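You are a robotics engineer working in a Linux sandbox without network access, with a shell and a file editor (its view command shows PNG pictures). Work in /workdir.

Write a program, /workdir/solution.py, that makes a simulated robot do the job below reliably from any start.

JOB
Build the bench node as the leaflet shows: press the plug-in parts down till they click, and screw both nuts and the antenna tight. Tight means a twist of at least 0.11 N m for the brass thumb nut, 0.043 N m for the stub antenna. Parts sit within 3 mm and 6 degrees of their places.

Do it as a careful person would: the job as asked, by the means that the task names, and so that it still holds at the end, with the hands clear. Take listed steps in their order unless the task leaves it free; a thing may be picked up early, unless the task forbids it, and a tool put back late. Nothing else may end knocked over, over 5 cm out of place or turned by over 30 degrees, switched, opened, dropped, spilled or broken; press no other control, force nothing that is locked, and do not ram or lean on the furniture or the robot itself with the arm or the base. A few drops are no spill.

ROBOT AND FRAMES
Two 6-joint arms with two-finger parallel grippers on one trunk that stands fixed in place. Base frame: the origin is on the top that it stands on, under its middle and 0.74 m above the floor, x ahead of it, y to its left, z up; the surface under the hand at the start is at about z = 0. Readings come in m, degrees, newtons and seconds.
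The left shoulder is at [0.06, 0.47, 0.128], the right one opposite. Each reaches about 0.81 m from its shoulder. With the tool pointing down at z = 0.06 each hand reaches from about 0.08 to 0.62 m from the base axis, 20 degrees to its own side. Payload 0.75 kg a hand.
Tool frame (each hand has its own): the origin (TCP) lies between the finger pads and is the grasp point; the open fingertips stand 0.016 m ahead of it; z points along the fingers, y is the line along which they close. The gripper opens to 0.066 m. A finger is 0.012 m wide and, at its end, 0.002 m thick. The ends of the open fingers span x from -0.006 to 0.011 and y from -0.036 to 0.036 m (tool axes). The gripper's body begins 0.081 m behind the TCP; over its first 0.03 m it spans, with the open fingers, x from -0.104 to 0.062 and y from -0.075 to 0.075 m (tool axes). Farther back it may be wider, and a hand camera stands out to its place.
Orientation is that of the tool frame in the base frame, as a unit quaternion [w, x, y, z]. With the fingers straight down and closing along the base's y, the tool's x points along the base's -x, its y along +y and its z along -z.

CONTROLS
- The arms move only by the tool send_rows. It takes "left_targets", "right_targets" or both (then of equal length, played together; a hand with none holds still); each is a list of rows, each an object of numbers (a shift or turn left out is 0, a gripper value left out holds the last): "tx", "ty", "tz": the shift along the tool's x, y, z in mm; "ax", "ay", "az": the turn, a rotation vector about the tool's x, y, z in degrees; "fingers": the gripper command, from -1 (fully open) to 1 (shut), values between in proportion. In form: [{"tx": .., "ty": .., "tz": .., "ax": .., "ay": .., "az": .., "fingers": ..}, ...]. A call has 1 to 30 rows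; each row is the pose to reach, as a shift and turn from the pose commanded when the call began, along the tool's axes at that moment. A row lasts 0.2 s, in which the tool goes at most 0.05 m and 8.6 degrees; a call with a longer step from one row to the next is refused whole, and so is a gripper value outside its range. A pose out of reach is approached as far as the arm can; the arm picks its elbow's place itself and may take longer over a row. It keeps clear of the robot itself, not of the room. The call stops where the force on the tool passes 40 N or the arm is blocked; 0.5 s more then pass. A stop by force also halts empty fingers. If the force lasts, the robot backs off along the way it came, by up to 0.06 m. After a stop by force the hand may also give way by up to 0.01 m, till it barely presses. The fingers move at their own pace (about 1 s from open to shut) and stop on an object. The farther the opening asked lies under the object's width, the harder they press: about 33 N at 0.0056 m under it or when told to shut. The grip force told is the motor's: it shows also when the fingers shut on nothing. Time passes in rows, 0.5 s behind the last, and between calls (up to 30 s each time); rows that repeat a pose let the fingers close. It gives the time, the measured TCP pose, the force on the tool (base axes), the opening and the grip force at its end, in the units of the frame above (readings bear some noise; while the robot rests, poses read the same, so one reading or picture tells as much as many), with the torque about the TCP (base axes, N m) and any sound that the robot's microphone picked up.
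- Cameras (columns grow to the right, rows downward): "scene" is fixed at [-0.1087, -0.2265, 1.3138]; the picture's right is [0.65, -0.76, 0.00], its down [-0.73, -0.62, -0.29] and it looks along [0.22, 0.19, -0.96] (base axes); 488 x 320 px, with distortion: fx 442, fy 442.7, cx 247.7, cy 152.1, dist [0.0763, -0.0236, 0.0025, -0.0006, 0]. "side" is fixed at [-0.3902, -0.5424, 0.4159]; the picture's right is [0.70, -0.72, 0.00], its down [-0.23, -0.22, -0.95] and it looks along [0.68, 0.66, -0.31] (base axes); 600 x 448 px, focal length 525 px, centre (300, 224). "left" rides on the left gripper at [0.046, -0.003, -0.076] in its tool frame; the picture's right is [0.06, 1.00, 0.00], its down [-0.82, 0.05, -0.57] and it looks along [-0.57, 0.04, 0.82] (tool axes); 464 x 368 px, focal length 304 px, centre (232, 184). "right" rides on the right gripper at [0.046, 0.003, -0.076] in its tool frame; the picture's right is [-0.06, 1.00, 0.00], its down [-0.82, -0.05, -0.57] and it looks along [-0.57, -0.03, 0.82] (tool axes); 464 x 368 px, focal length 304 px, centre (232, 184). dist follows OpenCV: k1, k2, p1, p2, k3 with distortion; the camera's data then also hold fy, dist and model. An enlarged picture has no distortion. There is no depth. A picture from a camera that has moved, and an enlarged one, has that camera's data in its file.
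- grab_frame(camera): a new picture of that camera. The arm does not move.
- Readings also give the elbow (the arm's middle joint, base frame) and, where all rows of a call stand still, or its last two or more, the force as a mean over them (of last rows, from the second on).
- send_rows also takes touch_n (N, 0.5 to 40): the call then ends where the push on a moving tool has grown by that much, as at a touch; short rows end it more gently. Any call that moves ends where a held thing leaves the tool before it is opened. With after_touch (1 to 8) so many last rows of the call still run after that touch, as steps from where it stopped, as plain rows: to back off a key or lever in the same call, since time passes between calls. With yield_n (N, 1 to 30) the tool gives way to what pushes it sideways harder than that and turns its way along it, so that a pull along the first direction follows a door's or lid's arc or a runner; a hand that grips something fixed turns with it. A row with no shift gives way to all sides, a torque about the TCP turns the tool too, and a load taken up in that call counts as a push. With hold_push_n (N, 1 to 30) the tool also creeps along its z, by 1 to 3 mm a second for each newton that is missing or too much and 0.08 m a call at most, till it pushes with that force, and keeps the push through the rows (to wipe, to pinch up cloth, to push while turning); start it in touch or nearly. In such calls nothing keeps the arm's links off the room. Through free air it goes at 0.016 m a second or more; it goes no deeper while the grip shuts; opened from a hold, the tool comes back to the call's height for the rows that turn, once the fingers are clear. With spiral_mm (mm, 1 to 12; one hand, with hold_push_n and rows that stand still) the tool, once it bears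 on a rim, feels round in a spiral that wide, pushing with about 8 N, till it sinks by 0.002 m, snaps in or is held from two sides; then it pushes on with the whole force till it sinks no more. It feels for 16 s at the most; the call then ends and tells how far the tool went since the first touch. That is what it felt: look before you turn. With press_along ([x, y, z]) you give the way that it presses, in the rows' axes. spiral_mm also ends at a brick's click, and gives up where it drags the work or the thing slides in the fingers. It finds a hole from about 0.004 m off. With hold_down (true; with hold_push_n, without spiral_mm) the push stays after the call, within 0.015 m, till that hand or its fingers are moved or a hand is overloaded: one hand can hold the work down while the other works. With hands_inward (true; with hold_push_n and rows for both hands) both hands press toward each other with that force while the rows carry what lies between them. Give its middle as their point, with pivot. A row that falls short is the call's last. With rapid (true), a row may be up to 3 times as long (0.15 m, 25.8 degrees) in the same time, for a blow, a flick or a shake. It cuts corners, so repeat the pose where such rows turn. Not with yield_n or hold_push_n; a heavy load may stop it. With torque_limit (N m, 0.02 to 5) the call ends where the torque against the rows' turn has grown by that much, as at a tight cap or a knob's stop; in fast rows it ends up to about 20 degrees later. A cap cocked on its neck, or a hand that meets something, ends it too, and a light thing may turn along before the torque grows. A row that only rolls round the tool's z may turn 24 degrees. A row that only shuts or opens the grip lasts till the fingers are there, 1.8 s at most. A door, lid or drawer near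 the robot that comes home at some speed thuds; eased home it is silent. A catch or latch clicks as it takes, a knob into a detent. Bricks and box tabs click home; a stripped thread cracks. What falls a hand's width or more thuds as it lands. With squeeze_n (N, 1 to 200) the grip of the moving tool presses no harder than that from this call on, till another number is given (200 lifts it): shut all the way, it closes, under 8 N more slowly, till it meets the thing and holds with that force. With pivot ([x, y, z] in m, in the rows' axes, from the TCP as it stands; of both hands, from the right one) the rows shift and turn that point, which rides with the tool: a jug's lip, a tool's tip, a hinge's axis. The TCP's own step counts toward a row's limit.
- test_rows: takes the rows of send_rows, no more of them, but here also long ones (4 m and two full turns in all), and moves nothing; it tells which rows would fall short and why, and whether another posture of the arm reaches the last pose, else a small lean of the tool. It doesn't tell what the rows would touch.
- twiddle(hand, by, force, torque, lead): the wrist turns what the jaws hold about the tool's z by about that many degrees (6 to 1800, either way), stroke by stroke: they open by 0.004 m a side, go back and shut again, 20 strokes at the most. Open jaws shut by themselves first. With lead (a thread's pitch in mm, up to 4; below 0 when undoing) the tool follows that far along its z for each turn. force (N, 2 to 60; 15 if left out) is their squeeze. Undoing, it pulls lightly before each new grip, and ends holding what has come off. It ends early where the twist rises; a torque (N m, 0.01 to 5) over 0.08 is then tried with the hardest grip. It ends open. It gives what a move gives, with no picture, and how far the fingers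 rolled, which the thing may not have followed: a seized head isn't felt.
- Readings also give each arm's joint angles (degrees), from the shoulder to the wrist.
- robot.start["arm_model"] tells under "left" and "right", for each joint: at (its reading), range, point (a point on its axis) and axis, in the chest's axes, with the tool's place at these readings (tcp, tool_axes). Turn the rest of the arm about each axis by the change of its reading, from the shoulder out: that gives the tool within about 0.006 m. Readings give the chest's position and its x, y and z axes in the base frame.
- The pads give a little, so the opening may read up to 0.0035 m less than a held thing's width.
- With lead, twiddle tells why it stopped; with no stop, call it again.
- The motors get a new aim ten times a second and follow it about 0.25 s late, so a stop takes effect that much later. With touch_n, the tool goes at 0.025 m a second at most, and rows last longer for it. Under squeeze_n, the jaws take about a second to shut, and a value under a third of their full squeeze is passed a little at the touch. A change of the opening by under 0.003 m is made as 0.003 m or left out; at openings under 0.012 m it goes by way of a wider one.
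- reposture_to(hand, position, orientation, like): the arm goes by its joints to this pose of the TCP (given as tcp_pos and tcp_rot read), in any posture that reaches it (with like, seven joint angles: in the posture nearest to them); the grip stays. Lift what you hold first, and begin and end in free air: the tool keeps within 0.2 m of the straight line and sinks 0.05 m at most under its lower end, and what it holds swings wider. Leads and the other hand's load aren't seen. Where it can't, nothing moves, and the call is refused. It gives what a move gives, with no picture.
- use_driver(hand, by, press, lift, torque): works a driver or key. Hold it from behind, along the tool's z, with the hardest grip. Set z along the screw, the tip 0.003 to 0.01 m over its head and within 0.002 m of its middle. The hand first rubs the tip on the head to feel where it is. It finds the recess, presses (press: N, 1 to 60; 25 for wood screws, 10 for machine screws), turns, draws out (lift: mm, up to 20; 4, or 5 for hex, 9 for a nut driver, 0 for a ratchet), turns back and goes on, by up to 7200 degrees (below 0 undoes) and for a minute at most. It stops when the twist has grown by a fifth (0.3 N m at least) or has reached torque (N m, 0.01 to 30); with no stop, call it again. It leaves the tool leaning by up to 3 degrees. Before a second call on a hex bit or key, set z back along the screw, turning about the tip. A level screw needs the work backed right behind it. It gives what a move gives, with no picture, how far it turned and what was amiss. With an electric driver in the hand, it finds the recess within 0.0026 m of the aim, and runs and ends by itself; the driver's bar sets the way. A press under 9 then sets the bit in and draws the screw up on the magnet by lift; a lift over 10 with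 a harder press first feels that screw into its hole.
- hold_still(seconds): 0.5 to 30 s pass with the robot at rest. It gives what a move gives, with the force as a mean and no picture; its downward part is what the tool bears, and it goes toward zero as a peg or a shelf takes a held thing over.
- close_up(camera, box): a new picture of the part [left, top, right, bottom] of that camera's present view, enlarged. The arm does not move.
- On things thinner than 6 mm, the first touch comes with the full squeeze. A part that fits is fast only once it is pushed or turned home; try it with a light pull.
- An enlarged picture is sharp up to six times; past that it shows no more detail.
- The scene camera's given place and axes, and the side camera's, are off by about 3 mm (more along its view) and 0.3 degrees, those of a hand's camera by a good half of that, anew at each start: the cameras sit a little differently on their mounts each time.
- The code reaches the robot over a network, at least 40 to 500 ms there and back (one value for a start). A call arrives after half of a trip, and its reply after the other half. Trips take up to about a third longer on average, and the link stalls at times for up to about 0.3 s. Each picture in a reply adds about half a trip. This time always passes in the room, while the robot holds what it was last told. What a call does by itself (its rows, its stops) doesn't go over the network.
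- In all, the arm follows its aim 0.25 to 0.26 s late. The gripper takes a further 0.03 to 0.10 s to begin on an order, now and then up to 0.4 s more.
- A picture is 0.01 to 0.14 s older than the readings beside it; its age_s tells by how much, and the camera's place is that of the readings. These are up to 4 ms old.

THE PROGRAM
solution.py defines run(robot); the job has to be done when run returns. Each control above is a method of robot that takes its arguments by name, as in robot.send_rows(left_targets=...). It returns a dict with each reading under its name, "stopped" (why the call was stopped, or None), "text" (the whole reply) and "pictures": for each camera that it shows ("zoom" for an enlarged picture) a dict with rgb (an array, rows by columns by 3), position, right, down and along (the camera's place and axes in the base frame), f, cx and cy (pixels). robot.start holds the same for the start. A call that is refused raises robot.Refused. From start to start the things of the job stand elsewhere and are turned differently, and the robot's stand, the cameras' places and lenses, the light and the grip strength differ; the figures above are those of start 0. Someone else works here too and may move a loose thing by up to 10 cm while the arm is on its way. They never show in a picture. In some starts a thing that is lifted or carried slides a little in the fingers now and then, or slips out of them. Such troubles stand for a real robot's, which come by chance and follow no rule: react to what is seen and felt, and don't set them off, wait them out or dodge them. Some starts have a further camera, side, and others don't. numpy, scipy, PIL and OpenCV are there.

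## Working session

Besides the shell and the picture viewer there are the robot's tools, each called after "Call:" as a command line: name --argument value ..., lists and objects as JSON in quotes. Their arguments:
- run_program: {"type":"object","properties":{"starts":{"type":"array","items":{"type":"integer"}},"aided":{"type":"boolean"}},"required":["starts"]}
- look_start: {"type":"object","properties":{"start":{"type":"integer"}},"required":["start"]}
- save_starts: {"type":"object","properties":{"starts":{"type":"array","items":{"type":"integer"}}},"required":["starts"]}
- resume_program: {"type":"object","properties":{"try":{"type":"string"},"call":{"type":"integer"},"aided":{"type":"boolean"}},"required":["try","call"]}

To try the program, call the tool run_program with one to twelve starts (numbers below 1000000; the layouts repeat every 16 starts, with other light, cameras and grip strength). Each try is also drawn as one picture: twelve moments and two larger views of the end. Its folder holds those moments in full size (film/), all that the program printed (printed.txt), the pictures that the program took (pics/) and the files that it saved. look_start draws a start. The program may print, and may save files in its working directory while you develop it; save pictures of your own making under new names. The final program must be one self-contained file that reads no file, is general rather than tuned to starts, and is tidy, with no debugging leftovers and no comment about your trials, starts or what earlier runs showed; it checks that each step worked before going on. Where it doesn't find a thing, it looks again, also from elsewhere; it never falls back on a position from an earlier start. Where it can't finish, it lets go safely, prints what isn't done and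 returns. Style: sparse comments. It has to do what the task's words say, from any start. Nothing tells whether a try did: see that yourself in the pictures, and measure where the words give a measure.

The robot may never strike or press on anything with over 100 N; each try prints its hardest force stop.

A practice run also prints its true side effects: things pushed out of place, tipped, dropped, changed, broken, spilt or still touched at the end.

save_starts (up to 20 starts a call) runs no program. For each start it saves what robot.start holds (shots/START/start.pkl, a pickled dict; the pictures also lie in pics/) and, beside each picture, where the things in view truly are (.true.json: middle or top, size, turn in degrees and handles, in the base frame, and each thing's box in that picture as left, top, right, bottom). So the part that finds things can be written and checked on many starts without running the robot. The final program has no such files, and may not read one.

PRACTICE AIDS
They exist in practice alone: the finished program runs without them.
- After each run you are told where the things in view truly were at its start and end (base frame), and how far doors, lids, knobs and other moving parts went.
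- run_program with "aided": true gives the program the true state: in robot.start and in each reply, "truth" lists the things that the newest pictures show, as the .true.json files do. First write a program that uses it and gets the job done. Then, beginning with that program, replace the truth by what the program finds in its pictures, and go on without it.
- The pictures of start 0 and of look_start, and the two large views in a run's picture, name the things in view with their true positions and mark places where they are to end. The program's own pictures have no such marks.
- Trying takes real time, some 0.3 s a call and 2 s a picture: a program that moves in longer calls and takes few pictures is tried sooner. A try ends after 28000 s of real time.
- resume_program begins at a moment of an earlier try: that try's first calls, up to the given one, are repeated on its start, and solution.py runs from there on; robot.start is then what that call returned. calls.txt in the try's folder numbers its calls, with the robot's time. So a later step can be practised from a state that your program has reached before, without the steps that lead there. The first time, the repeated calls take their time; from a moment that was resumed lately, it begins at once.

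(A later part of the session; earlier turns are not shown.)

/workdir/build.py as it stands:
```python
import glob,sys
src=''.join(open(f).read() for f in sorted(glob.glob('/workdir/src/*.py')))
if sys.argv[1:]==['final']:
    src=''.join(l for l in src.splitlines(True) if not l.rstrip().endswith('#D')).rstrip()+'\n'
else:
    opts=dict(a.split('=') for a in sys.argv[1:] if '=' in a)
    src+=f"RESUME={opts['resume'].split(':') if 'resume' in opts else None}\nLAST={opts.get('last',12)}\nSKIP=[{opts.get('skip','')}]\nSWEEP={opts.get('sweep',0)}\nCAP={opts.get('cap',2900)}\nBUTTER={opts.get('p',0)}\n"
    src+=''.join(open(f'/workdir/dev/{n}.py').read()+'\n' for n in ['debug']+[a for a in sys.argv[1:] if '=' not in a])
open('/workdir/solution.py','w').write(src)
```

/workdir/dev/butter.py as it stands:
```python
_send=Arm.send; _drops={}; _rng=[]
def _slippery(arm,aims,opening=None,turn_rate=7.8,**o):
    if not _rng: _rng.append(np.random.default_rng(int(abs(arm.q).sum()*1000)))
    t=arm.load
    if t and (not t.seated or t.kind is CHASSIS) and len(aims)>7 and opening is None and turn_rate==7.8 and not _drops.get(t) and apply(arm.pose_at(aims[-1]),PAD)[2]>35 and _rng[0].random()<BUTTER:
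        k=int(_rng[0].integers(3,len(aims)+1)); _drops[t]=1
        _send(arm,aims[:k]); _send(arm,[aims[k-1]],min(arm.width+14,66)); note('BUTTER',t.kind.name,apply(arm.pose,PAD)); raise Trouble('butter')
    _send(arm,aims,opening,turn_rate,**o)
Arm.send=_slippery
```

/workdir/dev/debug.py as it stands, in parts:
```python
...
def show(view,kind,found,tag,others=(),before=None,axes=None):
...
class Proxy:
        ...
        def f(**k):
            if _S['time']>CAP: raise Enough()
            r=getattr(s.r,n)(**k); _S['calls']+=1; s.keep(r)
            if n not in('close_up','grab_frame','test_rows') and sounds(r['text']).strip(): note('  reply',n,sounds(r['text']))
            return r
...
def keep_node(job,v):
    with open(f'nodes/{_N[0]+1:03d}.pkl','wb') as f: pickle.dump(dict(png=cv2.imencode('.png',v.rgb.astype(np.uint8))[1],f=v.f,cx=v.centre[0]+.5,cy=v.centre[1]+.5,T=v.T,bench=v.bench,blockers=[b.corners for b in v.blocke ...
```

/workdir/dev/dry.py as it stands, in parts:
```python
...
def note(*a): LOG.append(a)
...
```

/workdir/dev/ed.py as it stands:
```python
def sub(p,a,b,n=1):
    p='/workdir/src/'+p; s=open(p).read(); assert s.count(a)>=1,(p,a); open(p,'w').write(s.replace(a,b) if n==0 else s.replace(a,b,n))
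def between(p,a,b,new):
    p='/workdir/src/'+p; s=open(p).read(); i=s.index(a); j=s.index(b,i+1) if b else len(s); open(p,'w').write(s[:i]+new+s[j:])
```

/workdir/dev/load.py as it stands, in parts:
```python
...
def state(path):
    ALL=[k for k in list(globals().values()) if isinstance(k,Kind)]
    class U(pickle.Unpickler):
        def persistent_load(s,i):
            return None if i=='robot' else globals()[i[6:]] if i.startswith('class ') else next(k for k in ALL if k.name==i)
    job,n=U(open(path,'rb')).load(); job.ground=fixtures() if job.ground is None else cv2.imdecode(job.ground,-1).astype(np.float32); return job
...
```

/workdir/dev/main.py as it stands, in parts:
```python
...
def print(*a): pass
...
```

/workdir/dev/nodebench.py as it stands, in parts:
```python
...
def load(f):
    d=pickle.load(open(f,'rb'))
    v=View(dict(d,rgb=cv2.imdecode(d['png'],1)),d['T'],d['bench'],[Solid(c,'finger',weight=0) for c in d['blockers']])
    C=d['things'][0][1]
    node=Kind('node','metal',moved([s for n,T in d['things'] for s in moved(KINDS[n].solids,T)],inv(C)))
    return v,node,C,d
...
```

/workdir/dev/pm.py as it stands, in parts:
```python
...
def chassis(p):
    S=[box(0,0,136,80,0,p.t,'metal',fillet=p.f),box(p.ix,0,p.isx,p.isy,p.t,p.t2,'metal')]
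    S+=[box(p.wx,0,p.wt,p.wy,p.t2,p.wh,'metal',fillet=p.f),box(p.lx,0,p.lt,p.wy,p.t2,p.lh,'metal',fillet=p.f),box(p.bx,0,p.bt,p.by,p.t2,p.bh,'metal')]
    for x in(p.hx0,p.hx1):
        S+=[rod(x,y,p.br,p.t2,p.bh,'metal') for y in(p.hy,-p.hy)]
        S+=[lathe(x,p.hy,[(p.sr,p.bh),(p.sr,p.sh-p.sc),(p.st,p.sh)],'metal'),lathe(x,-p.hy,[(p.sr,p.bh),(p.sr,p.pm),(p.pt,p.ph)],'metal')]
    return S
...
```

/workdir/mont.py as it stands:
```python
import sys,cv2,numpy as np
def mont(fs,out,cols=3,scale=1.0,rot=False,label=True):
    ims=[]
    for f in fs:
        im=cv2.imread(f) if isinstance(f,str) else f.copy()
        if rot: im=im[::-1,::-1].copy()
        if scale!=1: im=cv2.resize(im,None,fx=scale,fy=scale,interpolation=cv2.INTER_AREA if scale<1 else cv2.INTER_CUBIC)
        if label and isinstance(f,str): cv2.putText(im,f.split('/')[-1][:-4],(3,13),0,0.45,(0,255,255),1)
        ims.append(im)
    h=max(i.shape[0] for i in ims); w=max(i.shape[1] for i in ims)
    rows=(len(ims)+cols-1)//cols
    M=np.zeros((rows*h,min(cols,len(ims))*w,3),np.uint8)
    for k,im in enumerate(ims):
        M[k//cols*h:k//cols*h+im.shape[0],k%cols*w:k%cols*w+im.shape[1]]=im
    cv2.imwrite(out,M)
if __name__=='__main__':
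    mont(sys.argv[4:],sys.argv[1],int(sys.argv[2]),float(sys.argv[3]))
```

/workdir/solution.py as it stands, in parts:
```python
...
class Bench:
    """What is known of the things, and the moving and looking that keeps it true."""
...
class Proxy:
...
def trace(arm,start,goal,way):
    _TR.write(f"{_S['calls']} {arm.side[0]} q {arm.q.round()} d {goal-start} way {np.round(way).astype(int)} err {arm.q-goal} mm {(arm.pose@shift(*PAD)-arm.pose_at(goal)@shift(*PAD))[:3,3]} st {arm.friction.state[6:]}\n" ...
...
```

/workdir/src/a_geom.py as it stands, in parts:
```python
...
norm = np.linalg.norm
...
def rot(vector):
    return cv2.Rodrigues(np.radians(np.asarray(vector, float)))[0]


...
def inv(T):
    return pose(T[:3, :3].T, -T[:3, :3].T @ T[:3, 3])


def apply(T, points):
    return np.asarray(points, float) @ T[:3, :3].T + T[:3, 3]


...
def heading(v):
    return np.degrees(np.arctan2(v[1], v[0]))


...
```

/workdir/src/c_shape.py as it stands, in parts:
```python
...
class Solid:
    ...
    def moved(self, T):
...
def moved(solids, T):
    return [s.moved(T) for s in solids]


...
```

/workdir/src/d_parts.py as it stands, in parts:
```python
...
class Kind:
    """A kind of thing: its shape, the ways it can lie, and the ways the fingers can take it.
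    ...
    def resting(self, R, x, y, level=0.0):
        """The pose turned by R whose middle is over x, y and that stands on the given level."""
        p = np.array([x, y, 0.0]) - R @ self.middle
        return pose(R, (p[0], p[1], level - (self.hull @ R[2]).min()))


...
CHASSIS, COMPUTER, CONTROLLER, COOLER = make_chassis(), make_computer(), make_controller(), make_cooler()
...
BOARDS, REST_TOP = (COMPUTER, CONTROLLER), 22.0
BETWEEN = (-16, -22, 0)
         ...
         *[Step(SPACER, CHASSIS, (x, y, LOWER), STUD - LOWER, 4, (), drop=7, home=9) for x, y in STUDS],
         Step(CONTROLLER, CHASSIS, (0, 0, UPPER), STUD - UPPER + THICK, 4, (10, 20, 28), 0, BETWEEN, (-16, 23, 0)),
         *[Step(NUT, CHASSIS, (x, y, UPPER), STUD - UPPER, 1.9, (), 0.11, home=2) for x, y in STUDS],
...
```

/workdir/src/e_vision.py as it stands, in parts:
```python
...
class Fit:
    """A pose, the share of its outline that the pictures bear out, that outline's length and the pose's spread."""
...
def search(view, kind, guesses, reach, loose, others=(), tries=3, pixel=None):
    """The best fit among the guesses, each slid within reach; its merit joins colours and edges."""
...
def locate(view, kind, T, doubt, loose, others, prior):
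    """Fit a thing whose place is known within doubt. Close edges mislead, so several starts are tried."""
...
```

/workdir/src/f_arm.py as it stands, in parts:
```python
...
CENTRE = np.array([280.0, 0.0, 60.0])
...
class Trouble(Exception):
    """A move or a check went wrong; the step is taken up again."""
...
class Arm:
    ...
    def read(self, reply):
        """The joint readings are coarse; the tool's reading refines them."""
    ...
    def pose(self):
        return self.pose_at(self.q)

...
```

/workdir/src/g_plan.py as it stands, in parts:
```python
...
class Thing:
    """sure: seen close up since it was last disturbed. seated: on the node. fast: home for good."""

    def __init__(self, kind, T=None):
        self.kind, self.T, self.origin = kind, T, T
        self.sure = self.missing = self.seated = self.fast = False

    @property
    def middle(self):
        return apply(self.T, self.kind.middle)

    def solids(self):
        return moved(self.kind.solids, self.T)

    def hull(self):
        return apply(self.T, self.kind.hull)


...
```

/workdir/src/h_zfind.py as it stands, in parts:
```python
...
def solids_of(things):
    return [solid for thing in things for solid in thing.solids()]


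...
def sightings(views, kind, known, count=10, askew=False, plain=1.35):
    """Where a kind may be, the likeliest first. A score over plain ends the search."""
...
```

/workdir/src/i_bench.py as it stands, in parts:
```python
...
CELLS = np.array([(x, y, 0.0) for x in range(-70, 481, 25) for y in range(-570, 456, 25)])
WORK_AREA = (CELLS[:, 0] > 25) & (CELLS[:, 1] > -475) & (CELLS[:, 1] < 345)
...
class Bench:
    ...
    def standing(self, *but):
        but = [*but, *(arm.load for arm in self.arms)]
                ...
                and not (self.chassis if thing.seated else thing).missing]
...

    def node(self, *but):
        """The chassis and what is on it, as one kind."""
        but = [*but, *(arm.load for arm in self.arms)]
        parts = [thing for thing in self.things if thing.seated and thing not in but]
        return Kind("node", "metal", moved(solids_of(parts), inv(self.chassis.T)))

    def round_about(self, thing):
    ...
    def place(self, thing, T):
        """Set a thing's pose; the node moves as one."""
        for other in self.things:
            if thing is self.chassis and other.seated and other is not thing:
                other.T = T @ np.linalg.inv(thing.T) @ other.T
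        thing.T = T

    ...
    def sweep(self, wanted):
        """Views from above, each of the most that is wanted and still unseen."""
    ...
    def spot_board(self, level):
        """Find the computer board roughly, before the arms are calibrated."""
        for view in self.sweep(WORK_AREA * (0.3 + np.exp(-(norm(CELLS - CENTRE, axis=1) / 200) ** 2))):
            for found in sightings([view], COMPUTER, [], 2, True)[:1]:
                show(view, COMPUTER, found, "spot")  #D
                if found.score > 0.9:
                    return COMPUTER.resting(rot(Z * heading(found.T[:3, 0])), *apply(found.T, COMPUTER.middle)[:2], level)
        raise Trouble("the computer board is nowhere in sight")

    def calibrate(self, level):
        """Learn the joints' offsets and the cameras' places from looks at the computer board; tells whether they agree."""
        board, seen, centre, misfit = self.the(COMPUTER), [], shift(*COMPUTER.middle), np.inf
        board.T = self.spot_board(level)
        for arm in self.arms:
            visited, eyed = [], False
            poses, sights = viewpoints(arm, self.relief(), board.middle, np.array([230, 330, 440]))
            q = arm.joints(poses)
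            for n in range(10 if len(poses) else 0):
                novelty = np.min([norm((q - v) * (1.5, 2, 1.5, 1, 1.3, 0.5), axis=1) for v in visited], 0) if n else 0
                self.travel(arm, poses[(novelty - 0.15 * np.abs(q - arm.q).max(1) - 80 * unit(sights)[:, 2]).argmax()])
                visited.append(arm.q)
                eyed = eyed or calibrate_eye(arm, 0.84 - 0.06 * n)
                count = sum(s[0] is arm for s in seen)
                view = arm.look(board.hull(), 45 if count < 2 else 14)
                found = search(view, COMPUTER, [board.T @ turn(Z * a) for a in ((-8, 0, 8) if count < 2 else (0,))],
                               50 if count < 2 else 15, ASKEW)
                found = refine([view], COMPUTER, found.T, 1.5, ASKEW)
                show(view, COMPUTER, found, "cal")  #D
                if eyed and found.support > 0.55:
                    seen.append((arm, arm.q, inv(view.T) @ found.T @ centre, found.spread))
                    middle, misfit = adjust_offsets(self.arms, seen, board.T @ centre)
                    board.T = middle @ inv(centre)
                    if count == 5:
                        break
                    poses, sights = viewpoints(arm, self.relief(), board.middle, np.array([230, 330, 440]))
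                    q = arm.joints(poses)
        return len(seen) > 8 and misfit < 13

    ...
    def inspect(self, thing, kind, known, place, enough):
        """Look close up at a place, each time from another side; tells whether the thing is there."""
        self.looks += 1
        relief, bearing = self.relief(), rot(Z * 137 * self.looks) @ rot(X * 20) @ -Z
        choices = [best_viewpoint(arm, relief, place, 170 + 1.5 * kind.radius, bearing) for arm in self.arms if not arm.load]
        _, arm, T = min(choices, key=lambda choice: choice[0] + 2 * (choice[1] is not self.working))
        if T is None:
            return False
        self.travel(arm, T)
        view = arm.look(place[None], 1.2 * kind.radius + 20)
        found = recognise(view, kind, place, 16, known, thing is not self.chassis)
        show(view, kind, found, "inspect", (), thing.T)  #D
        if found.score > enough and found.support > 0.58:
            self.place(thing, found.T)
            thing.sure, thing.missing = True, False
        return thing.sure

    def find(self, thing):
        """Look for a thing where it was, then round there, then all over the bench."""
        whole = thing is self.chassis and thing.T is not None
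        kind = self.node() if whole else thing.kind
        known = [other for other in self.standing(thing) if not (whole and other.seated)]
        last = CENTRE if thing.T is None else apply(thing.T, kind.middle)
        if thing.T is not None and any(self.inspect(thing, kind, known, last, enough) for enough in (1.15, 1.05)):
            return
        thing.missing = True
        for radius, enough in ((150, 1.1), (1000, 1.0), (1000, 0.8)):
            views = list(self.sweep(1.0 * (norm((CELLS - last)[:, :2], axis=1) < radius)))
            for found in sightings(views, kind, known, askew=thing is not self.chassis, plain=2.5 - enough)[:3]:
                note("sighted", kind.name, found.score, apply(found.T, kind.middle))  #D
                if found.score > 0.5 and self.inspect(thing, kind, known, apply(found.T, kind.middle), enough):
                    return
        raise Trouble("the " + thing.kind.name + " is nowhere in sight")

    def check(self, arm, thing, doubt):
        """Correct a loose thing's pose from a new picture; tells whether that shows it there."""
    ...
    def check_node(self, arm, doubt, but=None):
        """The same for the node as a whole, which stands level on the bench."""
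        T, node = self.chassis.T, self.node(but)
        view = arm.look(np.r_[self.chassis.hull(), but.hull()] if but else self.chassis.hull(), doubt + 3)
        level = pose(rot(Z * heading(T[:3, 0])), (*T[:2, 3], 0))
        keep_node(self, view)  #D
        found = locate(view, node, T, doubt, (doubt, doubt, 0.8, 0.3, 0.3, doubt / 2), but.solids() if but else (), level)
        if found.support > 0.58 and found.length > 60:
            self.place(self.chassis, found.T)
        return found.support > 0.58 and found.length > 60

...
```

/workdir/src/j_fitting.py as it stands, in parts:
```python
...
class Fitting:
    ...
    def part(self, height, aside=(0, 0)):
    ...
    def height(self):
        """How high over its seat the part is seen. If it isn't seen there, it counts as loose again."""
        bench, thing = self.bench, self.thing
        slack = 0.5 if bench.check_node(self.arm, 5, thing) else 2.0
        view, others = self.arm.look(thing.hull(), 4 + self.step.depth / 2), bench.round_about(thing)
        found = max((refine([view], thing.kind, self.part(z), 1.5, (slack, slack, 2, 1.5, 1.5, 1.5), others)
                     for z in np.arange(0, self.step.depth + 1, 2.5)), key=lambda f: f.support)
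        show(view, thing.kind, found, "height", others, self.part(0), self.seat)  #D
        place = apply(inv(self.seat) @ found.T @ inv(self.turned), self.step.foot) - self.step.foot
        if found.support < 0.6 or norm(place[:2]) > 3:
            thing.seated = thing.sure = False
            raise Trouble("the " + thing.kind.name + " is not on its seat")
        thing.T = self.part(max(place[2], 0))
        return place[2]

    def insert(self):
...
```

```bash
cd /workdir && python3 mont.py /tmp/m.png 3 1.3 runs/027_start43/dbg/089_* runs/027_start43/dbg/090_* runs/027_start43/dbg/091_* runs/027_start43/dbg/094_* runs/027_start43/dbg/095_* runs/027_start43/dbg/096_*; grep -h -B1 "height controller" runs/02[567]*/log.txt | grep -v '^--' | cut -c1-110 | paste - - | sed -e 's/\[[0-9]* [0-9]*s c[0-9]*\] #[0-9]* //g' | cut -c1-200
```

```text
check node sup 0.83 len 160 d [-2.13  2.52 -0.24] [0.69 0.09 0.1 ]	height controller board sup 0.86 len 1183 d [ 1.26  0.82 -1.32] [ 0.43 -0.17  0.3 ]
check node sup 0.94 len 260 d [-0.36 -0.83 -0.43] [-0.34  0.46  0.26]	height controller board sup 0.68 len 739 d [ 0.23 -0.04 -0.64] [-0.34 -0.66 -0.11]
check node sup 0.97 len 257 d [-0.74 -0.8  -0.56] [ 0.93 -0.04  0.03]	height controller board sup 0.90 len 722 d [ 0.42  0.72 -1.54] [-0.11  0.5  -0.39]
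check node sup 0.80 len 115 d [ 0.3  -0.93 -0.57] [ 0.62  0.33 -0.69]	height controller board sup 0.76 len 1171 d [ 0.67  0.93 -0.27] [0.09 0.16 0.31]
check node sup 0.91 len 268 d [-0.47 -0.13 -0.87] [-0.38 -0.68 -0.08]	height controller board sup 0.78 len 716 d [-0.43 -0.2  -0.15] [ 0.21  1.3  -0.37]
check node sup 0.93 len 273 d [ 0.42  0.32 -0.34] [-0.22  0.93  0.29]	height controller board sup 0.89 len 731 d [-0.19  0.22 -0.51] [ 0.13  0.25 -0.12]
check node sup 0.96 len 254 d [-1.17  0.58 -0.42] [-0.28 -0.14  0.14]	height controller board sup 0.82 len 1231 d [ 0.33  0.04 -0.41] [-0.1  -0.29 -0.13]
check node sup 0.96 len 274 d [ 0.28  1.   -0.49] [-0.34  0.66 -0.08]	height controller board sup 0.86 len 1266 d [ 1.25  0.67 -0.88] [-0.13 -0.56  0.11]
check node sup 0.96 len 258 d [ 0.16 -0.73 -0.39] [ 0.35  0.78 -0.03]	height controller board sup 0.79 len 1235 d [-0.02 -0.72 -0.34] [-0.43 -0.09  0.01]
check node sup 0.93 len 265 d [-1.18 -0.77 -0.46] [-0.12 -1.12  0.27]	height controller board sup 0.86 len 733 d [ 0.56 -0.41 -1.06] [ 0.24  0.93 -0.08]
check node sup 0.97 len 251 d [-0.05  0.35 -0.14] [ 0.2   0.55 -0.02]	height controller board sup 0.79 len 1221 d [-0.68  0.1  -0.7 ] [-0.3  -0.25  0.69]
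check node sup 0.96 len 258 d [-0.15  0.57 -0.21] [ 0.03 -0.54 -0.03]	height controller board sup 0.79 len 1213 d [ 0.    0.67 -0.86] [-0.39 -0.36 -0.03]
check node sup 0.94 len 274 d [ 0.02  0.62 -0.37] [-0.68 -0.11  0.03]	height controller board sup 0.91 len 744 d [-0.29 -0.55 -0.66] [-0.12 -0.02 -0.23]
check node sup 0.82 len 124 d [-0.66  0.89 -0.34] [-0.39 -0.13  0.28]	height controller board sup 0.70 len 1115 d [ 0.15 -0.32  2.06] [-1.92 -0.27 -0.66]
check node sup 0.88 len 220 d [-0.67  0.45  0.59] [ 0.07  0.03 -0.48]	height controller board sup 0.83 len 1030 d [ 0.96 -0.3  -0.59] [-0.57 -0.21 -0.07]
check node sup 0.97 len 270 d [-0.62 -0.89 -0.61] [-0.53  0.28 -0.27]	height controller board sup 0.90 len 765 d [ 0.62  0.73 -0.72] [-0.07  0.18 -0.05]
check node sup 0.95 len 271 d [-0.08  1.06 -0.54] [-0.19  0.   -0.06]	height controller board sup 0.86 len 1202 d [0.46 0.02 0.07] [-0.19 -0.23 -0.1 ]
check node sup 0.95 len 251 d [-0.43 -0.28 -0.39] [ 0.75 -0.16 -0.08]	height controller board sup 0.83 len 1259 d [-0.05 -0.01 -0.92] [-0.3  -0.5  -0.09]
check node sup 0.91 len 241 d [-4.64 -0.12 -0.95] [ 0.61  0.03 -0.21]	height controller board sup 0.69 len 1227 d [2.71 0.28 1.56] [ 0.69 -1.82  0.03]
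check node sup 0.96 len 275 d [ 0.17  0.32 -0.62] [-0.07  0.66  0.09]	height controller board sup 0.92 len 730 d [-0.5  -0.6   0.27] [0.01 0.23 0.03]
check node sup 0.96 len 264 d [-0.78 -0.12 -0.7 ] [ 0.1  -0.9  -0.19]	height controller board sup 0.91 len 731 d [ 0.65 -0.15 -0.38] [ 0.03  0.47 -0.19]
check node sup 0.91 len 273 d [-0.21 -0.54 -0.18] [ 0.43 -0.01 -0.1 ]	height controller board sup 0.87 len 1207 d [ 0.73  0.43 -0.61] [-0.28 -0.47  0.15]
check node sup 0.97 len 255 d [ 0.12 -0.02 -0.54] [ 0.13  0.4  -0.05]	height controller board sup 0.81 len 1231 d [ 0.26  0.04 -0.45] [-0.25 -0.14  0.53]
check node sup 0.91 len 267 d [ 0.27 -0.5  -0.4 ] [0.65 0.32 0.15]	height controller board sup 0.75 len 715 d [-0.51  0.29 -0.19] [ 0.06  1.23 -0.6 ]
check node sup 0.94 len 277 d [-0.09  0.19 -0.45] [-0.23  0.25 -0.05]	height controller board sup 0.91 len 741 d [0.71 0.21 0.67] [-0.1   0.23  0.47]
check node sup 0.95 len 256 d [-1.31 -0.66  0.14] [ 0.15  0.42 -0.41]	height controller board sup 0.89 len 724 d [ 0.38  0.86 -0.93] [ 0.09  0.24 -0.06]
check node sup 0.90 len 249 d [-0.14 -1.4  -4.36] [ 0.25  0.01 -0.26]	height controller board sup 0.79 len 1213 d [ 1.   -0.15  3.4 ] [-0.72 -0.2  -0.01]
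check node sup 0.51 len 321 d [ 0.04 -0.78  3.53] [-0.23  0.36  0.07]	height controller board sup 0.76 len 1239 d [ 0.59 -0.5   3.9 ] [-0.55 -0.04  0.07]
check node sup 0.72 len 130 d [0.01 0.69 0.35] [-0.37 -0.12  0.35]	height controller board sup 0.81 len 1092 d [ 0.63  0.13 -1.09] [-0.55  0.13 -0.12]
```

View /tmp/m.png

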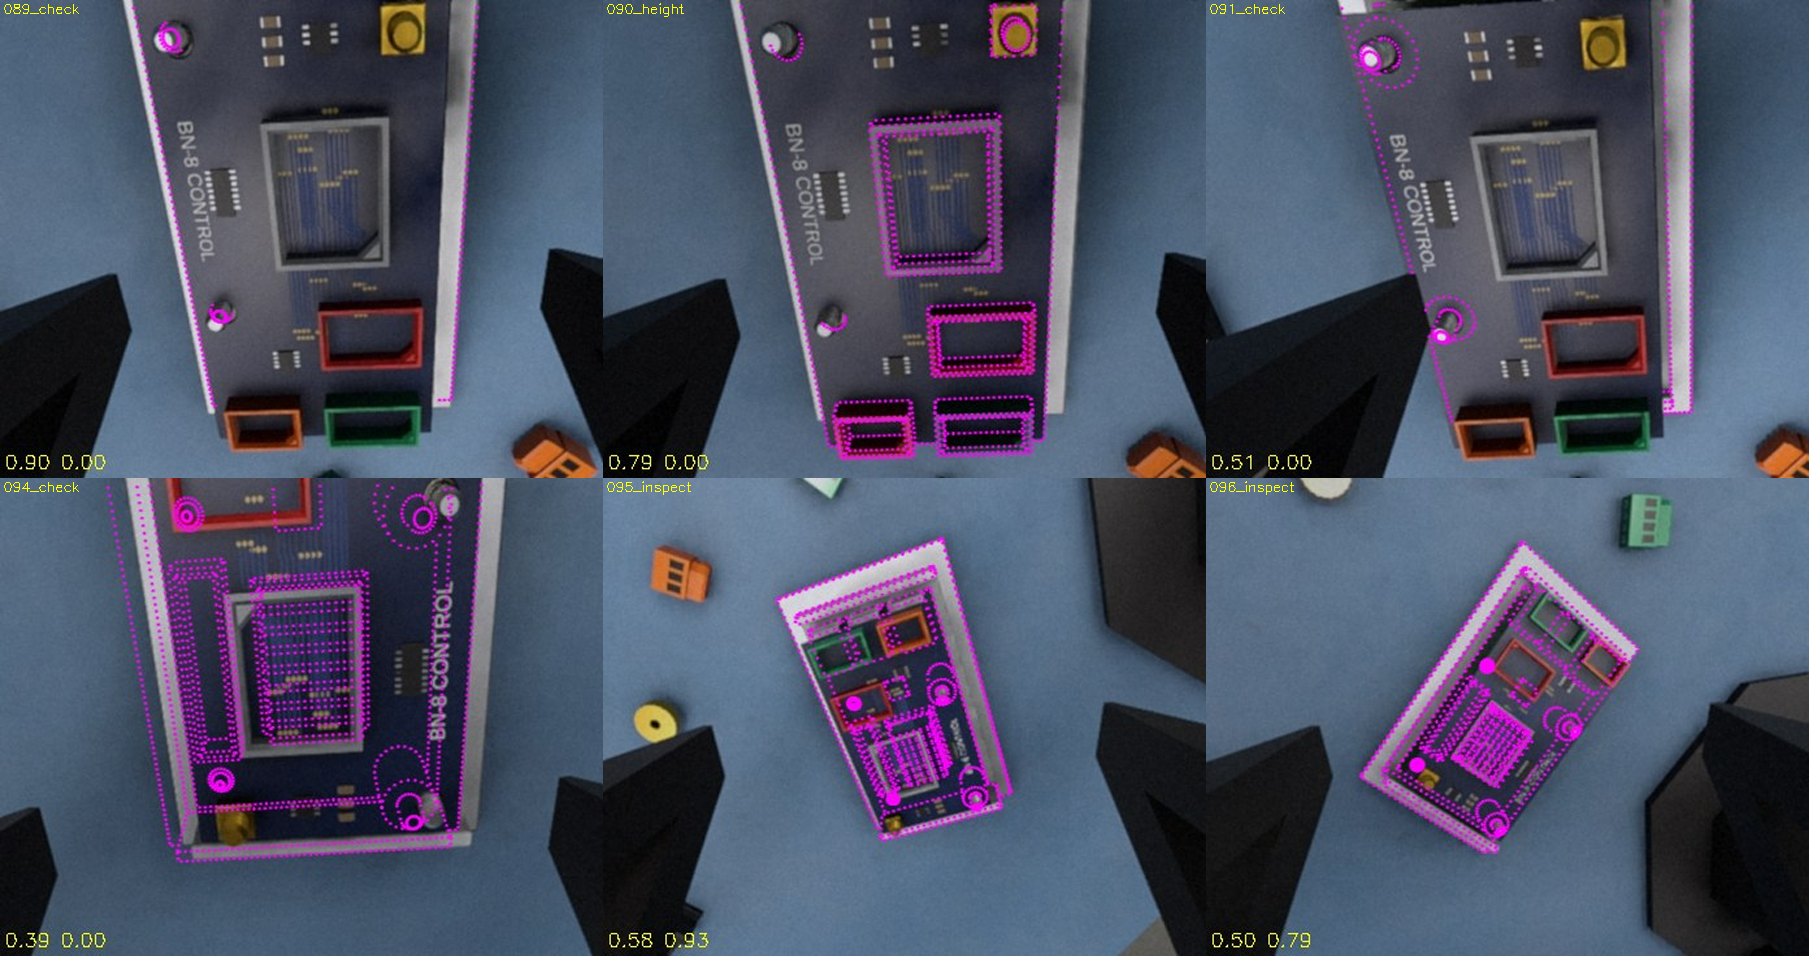

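```bash
cd /workdir && cat > /tmp/t.py <<'EOF'
exec(open('/workdir/dev/load.py').read())
for d in sorted(glob.glob('runs/02[67]*')):
    zs=[]
    for k in range(1,12):
        try: j=state(f'{d}/state_{k}.pkl'); zs.append(j.chassis.T[2,3])
        except FileNotFoundError: pass
    print(d,np.round(zs,1))
EOF
python3 /tmp/t.py; grep -h "check node" runs/02[67]*/log.txt | sed -e 's/\[ */[/g' | python3 -c "
import sys,re,numpy as np
r=[]
for l in sys.stdin:
    m=re.search(r'sup (\S+) len (\d+) d \[([^\]]*)\] \[([^\]]*)\]',l); r.append([float(m[1]),float(m[2]),*map(float,m[3].split()),*map(float,m[4].split())])
r=np.array(r); np.set_printoptions(precision=2,suppress=True); print(len(r),np.percentile(r[:,0],[0,1,5,50]),np.percentile(abs(r[:,4]),[50,90,99,99.8])); print(r[(abs(r[:,4])>2)|(r[:,0]<.6)])
"; grep -h "height computer" runs/02[567]*/log.txt | cut -d'#' -f2 | cut -c1-110
```

```text
runs/026_start16 [-0.7 -0.3 -0.5 -0.8 -0.7 -1.4 -0.9 -0.9 -0.1 -0.5 -0.6]
runs/026_start17 [-0.   0.6 -0.3  0.6 -0.4  0.9  0.1 -0.1  0.2  0.3  0.6]
runs/026_start18 [-2.9 -2.3 -1.9 -0.4 -2.9 -0.7 -1.2 -0.5 -0.4 -0.8 -2. ]
runs/026_start19 [-0.3 -0.2  0.4 -1.6 -0.5 -0.8 -1.  -1.3 -0.9 -1.  -0.7]
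runs/026_start21 [-1.5 -1.4 -0.4 -0.1 -1.7 -0.3 -0.5 -0.1  0.6 -0.1 -1.8]
runs/026_start25 [-3.  -0.5 -0.9 -0.4 -3.  -0.8 -2.9 -0.2 -0.2 -0.4 -0.6]
runs/026_start26 [-1.  -0.6 -1.3]
runs/026_start27 [-0.2  0.4  0.1  0.4 -0.2 -0.2 -0.2  0.1  0.1 -0.1 -0. ]
runs/026_start28 [-2.4 -1.5 -2.  -1.5  0.2 -2.2 -1.8 -2.4 -2.4 -2.  -1.9]
runs/026_start29 [-0.9 -0.6 -0.5 -0.2 -0.9 -0.3 -0.8 -0.7 -1.3 -0.9 -0.6]
runs/026_start30 [ 0.6 -0.3  0.   0.9 -0.9  0.3  0.6  0.4  0.4  0.4  0.6]
runs/026_start31 [-0.5 -0.  -0.5  0.3 -0.4  0.1 -0.4  0.1  0.1  0.3 -0.4]
runs/027_start32 [-0.5 -0.   0.5 -0.3 -0.7 -0.7 -0.2 -0.2 -0.7 -0.3  0.2]
runs/027_start33 [ 0.3  0.4  1.3 -0.9]
runs/027_start34 [-2.2 -1.6 -1.7 -0.8 -2.7 -1.  -1.  -0.8 -0.6 -0.2 -1.4]
runs/027_start35 [-0.4 -0.5 -0.2 -0.3 -0.8 -0.4 -0.5 -1.3 -0.  -0.6 -0.3]
runs/027_start36 [-1.2 -0.4 -1.  -0.4 -0.4 -0.2 -0.3 -0.2 -0.5 -0.4  0. ]
runs/027_start37 [-1.3 -1.3 -0.3 -0.1 -1.5 -0.5 -0.7 -0.  -0.1 -0.2 -1.3]
runs/027_start38 []
runs/027_start39 [-0.8 -1.1 -1.1 -0.4 -0.9 -1.  -0.7 -0.9 -0.8 -0.7 -0.5]
runs/027_start40 [-0.2 -0.1 -0.8 -0.1 -1.9 -0.6 -0.6  0.   0.3 -0.5 -0.7]
runs/027_start42 [-0.9 -0.2 -0.4 -0.8 -0.4 -0.6 -0.6 -0.9 -1.2 -0.6 -0.1]
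runs/027_start43 [-1.3 -1.7 -2.  -1.6]
runs/027_start44 [-2.3 -1.8 -2.1 -1.4  0.4 -2.4 -2.1 -2.  -2.3 -2.2 -1.6]
1269 [0.25 0.67 0.72 0.8 ] [0.18 0.68 1.91 2.56]
[[   0.8  1055.     -0.31    0.32    2.37   -0.38    0.24    0.39]
 [   0.81 1036.      0.3    -0.21   -2.21    0.12   -0.07   -0.22]
 [   0.71  914.      0.04   -0.71   -2.12   -0.52   -0.33   -0.17]
 [   0.86  628.      2.57    0.6     2.72   -0.37    0.38    0.11]
 [   0.83 1509.     -2.47   -0.27   -2.29    0.21    0.43   -0.07]
 [   0.76 1200.      2.11   -0.21    2.26   -0.46    0.49    0.12]
 [   0.81 1077.      2.28   -0.39    2.43   -0.74   -0.1     0.01]
 [   0.25  656.      0.54    6.77    0.16    0.08    0.46    1.68]
 [   0.9   249.     -0.14   -1.4    -4.36    0.25    0.01   -0.26]
 [   0.51  321.      0.04   -0.78    3.53   -0.23    0.36    0.07]
 [   0.39 1190.      1.49    4.11    1.9    -0.33   -0.45   -0.08]
 [   0.39 1195.     -0.79    0.68    1.04    0.94   -0.12   -0.21]
 [   0.39 1212.     -1.19    0.77    0.22    1.32   -0.19   -0.28]
 [   0.8   784.     -1.66   -0.97   -2.1    -0.69   -0.28   -0.2 ]]
26 height computer board sup 0.77 len 893 d [ 0.27  0.98 -0.21] [-0.08 -0.05 -0.04]
32 height computer board sup 0.81 len 839 d [ 0.82  0.21 -0.59] [-0.2   0.14 -0.15]
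25 height computer board sup 0.80 len 869 d [-0.51  0.53 -0.33] [-0.4   0.05 -0.1 ]
26 height computer board sup 0.77 len 837 d [ 0.14  0.53 -0.84] [ 0.16  0.34 -0.19]
31 height computer board sup 0.80 len 827 d [0.84 0.44 0.01] [-0.31 -0.04 -0.07]
27 height computer board sup 0.79 len 891 d [ 0.39 -0.81 -0.23] [ 0.45 -0.21  0.13]
31 height computer board sup 0.78 len 843 d [ 0.05 -0.23  0.02] [-0.04  0.21 -0.32]
26 height computer board sup 0.77 len 823 d [-0.71  0.61 -0.01] [-0.35  0.02  0.08]
28 height computer board sup 0.85 len 923 d [ 0.05 -0.12  0.46] [-0.31  0.09 -0.48]
32 height computer board sup 0.73 len 857 d [ 0.08  0.08 -0.74] [-0.09 -0.6  -0.11]
26 height computer board sup 0.81 len 865 d [ 0.54 -0.39 -0.27] [-0.21  0.08 -0.22]
26 height computer board sup 0.79 len 840 d [-0.6   0.28 -0.47] [-0.12  0.29  0.06]
26 height computer board sup 0.83 len 869 d [-0.32  0.15  0.14] [-0.05  0.58  0.15]
40 height computer board sup 0.79 len 980 d [ 0.3  -0.72 -0.02] [-0.66 -0.17 -0.18]
32 height computer board sup 0.80 len 896 d [-0.89 -0.48  0.28] [-0.12  0.1  -0.07]
31 height computer board sup 0.82 len 914 d [0.68 0.77 0.16] [-0.09 -0.01  0.05]
43 height computer board sup 0.77 len 948 d [-0.78  0.11  0.05] [ 0.08  0.12 -0.04]
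34 height computer board sup 0.78 len 908 d [-0.22 -0.77 -0.52] [-0.5  -0.28 -0.04]
26 height computer board sup 0.81 len 934 d [0.18 0.55 0.53] [-0.1   0.41 -0.34]
36 height computer board sup 0.76 len 814 d [ 0.49 -0.19 -0.37] [-0.34  0.44  0.1 ]
30 height computer board sup 0.84 len 895 d [0.44 0.42 0.28] [-0.27  0.4  -0.08]
31 height computer board sup 0.81 len 817 d [ 0.59  0.29 -0.3 ] [-0.21  0.3  -0.32]
26 height computer board sup 0.78 len 904 d [ 0.28 -0.76 -0.05] [-0.69 -0.06 -0.07]
26 height computer board sup 0.83 len 921 d [-0.26 -0.6   0.23] [-0.17  0.28 -0.27]
33 height computer board sup 0.82 len 819 d [-0.31  0.67 -0.14] [-0.24  0.04  0.18]
27 height computer board sup 0.80 len 916 d [ 0.74 -0.08 -0.08] [ 0.3  -0.04  0.32]
27 height computer board sup 0.80 len 855 d [0.55 0.36 0.03] [-0.22  0.16  0.18]
31 height computer board sup 0.75 len 841 d [-0.57 -0.38 -0.77] [-0.1   0.22  0.16]
32 height computer board sup 0.77 len 902 d [-0.14 -0.38 -0.15] [-0.16 -0.17  0.02]
```

```bash
cd /workdir && cat > /tmp/e.py <<'EOF'
exec(open('/workdir/dev/ed.py').read())
sub('i_bench.py','''    def node(self, *but):
        """The chassis and what is on it, as one kind."""
        but = [*but, *(arm.load for arm in self.arms)]
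        parts = [thing for thing in self.things if thing.seated and thing not in but]
        return Kind("node", "metal", moved(solids_of(parts), inv(self.chassis.T)))
''','''    def aboard(self):
        """The chassis and what is fitted to it or lies on it."""
        loose = [] if self.chassis.T is None else self.standing()
        return [thing for thing in self.things if thing.seated
                or thing in loose and (np.abs(apply(inv(self.chassis.T), thing.middle)[:2]) < (66, 38)).all()]

    def node(self, *but):
        """What is aboard, as one kind."""
        but = [*but, *(arm.load for arm in self.arms)]
        return Kind("node", "metal", moved(solids_of(t for t in self.aboard() if t not in but), inv(self.chassis.T)))
''')
sub('i_bench.py','''        for other in self.things:
            if thing is self.chassis and other.seated and other is not thing:
                other.T = T @ np.linalg.inv(thing.T) @ other.T
''','''        for other in self.aboard() if thing is self.chassis else ():
            if other is not thing:
                other.T = T @ np.linalg.inv(thing.T) @ other.T
''')
sub('i_bench.py','''        known = [other for other in self.standing(thing) if not (whole and other.seated)]
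''','''        known = self.standing(*self.aboard() if whole else [thing])
''')
sub('i_bench.py','''        raise Trouble("the " + thing.kind.name + " is nowhere in sight")

    def check(''','''        thing.leeway = min(thing.leeway + 0.2, 0.4)
        raise Trouble("the " + thing.kind.name + " is nowhere in sight")

    def check(''')
sub('i_bench.py','''if found.score > enough and found.support > 0.58:''','''if found.score > enough - thing.leeway and found.support > 0.58 - thing.leeway / 4:''')
sub('i_bench.py','''if found.score > 0.5 and self.inspect(''','''if found.score > 0.5 - thing.leeway and self.inspect(''')
sub('g_plan.py','''    """sure: seen close up since it was last disturbed. seated: on the node. fast: home for good."""
''','''    """sure: seen close up since it was last disturbed. seated: on the node. fast: home for good.

    leeway: by how much a poorer match will do, after searches that found nothing."""
''')
sub('g_plan.py','''self.kind, self.T, self.origin = kind, T, T''','''self.kind, self.T, self.origin, self.leeway = kind, T, T, 0.0''')
sub('i_bench.py','''        level = pose(rot(Z * heading(T[:3, 0])), (*T[:2, 3], 0))
        keep_node(self, view)  #D
        found = locate(view, node, T, doubt, (doubt, doubt, 0.8, 0.3, 0.3, doubt / 2), but.solids() if but else (), level)
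''','''        prior, loose = pose(rot(Z * heading(T[:3, 0])), (*T[:2, 3], 0)), (0.8, 0.3, 0.3)
        if but and but.kind is CONTROLLER:
            # Only the chassis' rim shows, and that tells nothing of its height.
            prior, loose = T, (0.03, 0.03, 0.03)
        found = locate(view, node, T, doubt, (doubt, doubt, *loose, doubt / 2), but.solids() if but else (), prior)
''')
between('i_bench.py','''        for view in self.sweep(WORK_AREA * (0.3''','''    def calibrate(''','''        best = Fit(np.eye(4))
        for view in self.sweep(WORK_AREA * (0.3 + np.exp(-(norm(CELLS - CENTRE, axis=1) / 200) ** 2))):
            best = max([best, *sightings([view], COMPUTER, [], 2, True)], key=lambda f: f.score)
            show(view, COMPUTER, best, "spot")  #D
            if best.score > 0.9:
                break
        if best.support < 0.5:
            raise Trouble("the computer board is nowhere in sight")
        return COMPUTER.resting(rot(Z * heading(best.T[:3, 0])), *apply(best.T, COMPUTER.middle)[:2], level)

''')
sub('j_fitting.py','''        place = apply(inv(self.seat) @ found.T @ inv(self.turned), self.step.foot) - self.step.foot
        if found.support < 0.6 or norm(place[:2]) > 3:
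''','''        points = np.array([self.step.foot, self.step.top])
        off = apply(inv(self.seat) @ found.T @ inv(self.turned), points) - points
        if found.support < 0.6 or norm(off[0, :2]) > (4.5 if thing.kind in BOARDS else 3):
''')
sub('j_fitting.py','''        thing.T = self.part(max(place[2], 0))
        return place[2]
''','''        thing.T = self.part(max(off[0, 2], 0))
        return off[:, 2].max()
''')
sub('d_parts.py','''0, BETWEEN, (-16, 23, 0)),''','''0, BETWEEN, (-16, 23, 0), home=3.2),''')
EOF
python3 /tmp/e.py; grep -n "keep_node" src/*.py; sed -n '/def find/,/def check(/p' src/i_bench.py
```

```text
    def find(self, thing):
        """Look for a thing where it was, then round there, then all over the bench."""
        whole = thing is self.chassis and thing.T is not None
        kind = self.node() if whole else thing.kind
        known = self.standing(*self.aboard() if whole else [thing])
        last = CENTRE if thing.T is None else apply(thing.T, kind.middle)
        if thing.T is not None and any(self.inspect(thing, kind, known, last, enough) for enough in (1.15, 1.05)):
            return
        thing.missing = True
        for radius, enough in ((150, 1.1), (1000, 1.0), (1000, 0.8)):
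            views = list(self.sweep(1.0 * (norm((CELLS - last)[:, :2], axis=1) < radius)))
            for found in sightings(views, kind, known, askew=thing is not self.chassis, plain=2.5 - enough)[:3]:
                note("sighted", kind.name, found.score, apply(found.T, kind.middle))  #D
                if found.score > 0.5 - thing.leeway and self.inspect(thing, kind, known, apply(found.T, kind.middle), enough):
                    return
        thing.leeway = min(thing.leeway + 0.2, 0.4)
        raise Trouble("the " + thing.kind.name + " is nowhere in sight")

    def check(self, arm, thing, doubt):
```

```bash
cd /workdir && head -12 dev/aided.py | cut -c1-260; python3 -c "
import json;j=json.load(open('shots/100/pics/000_left.true.json'));print(str(j)[:600])"; cat >> dev/butter.py <<'EOF'
_NM={'chassis':'chassis','computer board':'computer','controller board':'controller','cooler':'cooler','spacer':'spacer','nut':'brass thumb','three-pole plug':'three','four-pole plug':'four','radio':'radio','fan':'fan','antenna':'antenna'}
_keep=Proxy.keep; _last={}
def keep(s,r):
    for t in r.get('truth',[]) or []:
        old=_last.setdefault(t['name'],[]); c=np.array(t['centre'])*1000
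        old[:]=[o for o in old if norm(o[0]-c)>3][-3:]+[(c,t.get('yaw'),t.get('tilt'),_S['calls'])]
    _keep(s,{k:v for k,v in r.items() if k!='truth'})
Proxy.keep=keep
_find=Bench.find
def _logged(job,thing):
    try: _find(job,thing)
    finally:
        if _drops.get(thing): note('FOUND',thing.kind.name,thing.sure,thing.middle,thing.T[2,:3],'TRUTH',[o for n,v in _last.items() if _NM[thing.kind.name] in n for o in v[-2:]])
Bench.find=_logged
EOF
python3 build.py main butter p=0.2 cap=4200 && python3 -c "
exec(open('/workdir/solution.py').read().replace(\"open('log.txt','w')\",\"open('/tmp/log.txt','w')\").replace(\"open('trace.txt','w')\",\"open('/tmp/trace.txt','w')\").replace('os.makedirs','(lambda *a,**k:0)'))" && python3 dev/dry.py 0:1 12:1
```

```text
NAMES={'node chassis':CHASSIS,'computer board':COMPUTER,'controller board':CONTROLLER,'nylon spacer':SPACER,'chip cooler':COOLER,'brass thumb nut':NUT,'four-pole plug':GREEN,'three-pole plug':ORANGE,'radio module':RADIO,'clip-in fan':FAN,'stub antenna':ANTENNA
def true_pose(k,t):
    R=rot(Z*t['yaw'])@(rot(X*t['tilt']) if k is CONTROLLER else rot(Y*-90) if t['tilt']>45 else np.eye(3))
    T=pose(R,np.array(t['centre'])*1000+0.5*Z-R@k.middle)
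    if k is COMPUTER: T[2,3]=23.6
    return T
def from_truth(job):
    for t in _S['truth'].values():
        k=NAMES.get(t['name']); th=next((x for x in job.things if x.kind is k and x.T is None),None)
        if th is not None: th.T=true_pose(k,t)
    note('missing',[x.kind.name for x in job.things if x.T is None])
def first_look(job,th):
{'time_s': 0.0, 'things': [{'name': 'node chassis', 'centre': [0.222, -0.076, 0.021], 'size': [0.136, 0.08, 0.043], 'yaw': -179.0, 'tilt': 0, 'foot_top_z': [0.0, 0.043]}, {'name': 'computer board', 'centre': [0.239, 0.109, 0.031], 'size': [0.105, 0.058, 0.017], 'yaw': -109.0, 'tilt': 0, 'foot_top_z': [0.022, 0.039]}, {'name': 'controller board', 'centre': [0.438, 0.095, 0.008], 'size': [0.104, 0.058, 0.032], 'yaw': 115.0, 'tilt': 21, 'foot_top_z': [-0.017, 0.033]}, {'name': 'nylon spacer', 'centre': [0.191, -0.228, 0.01], 'size': [0.012, 0.012, 0.02], 'yaw': -79.0, 'tilt': 0, 'foot_top_z': [0.
0:1 6s [194. 266.] comp:l0.0/0.2 cool:l0.2/0.1 spac:l0.0/0.1 spac:l0.0/0.0 cont:l0.2/0.0 nut:rl0.0/0.0 nut:rl0.0/0.0 thre:rl1.2/0.0 four:rl0.9/0.1 radi:l0.3/1.2 fan:l0.5/0.4 ante:rl0.2/0.1
12:1 6s [ 155. -255.] comp:Rr1.1/0.2 cool:r0.0/0.1 spac:rr0.8/0.1 spac:r0.0/0.0 cont:lr0.6/0.0 nut:r0.0/0.1 nut:r0.0/0.0 thre:rr1.0/0.0 four:rrr1.2/0.2 radi:r0.0/0.0 fan:r0.3/0.7 ante:r0.0/0.1
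```

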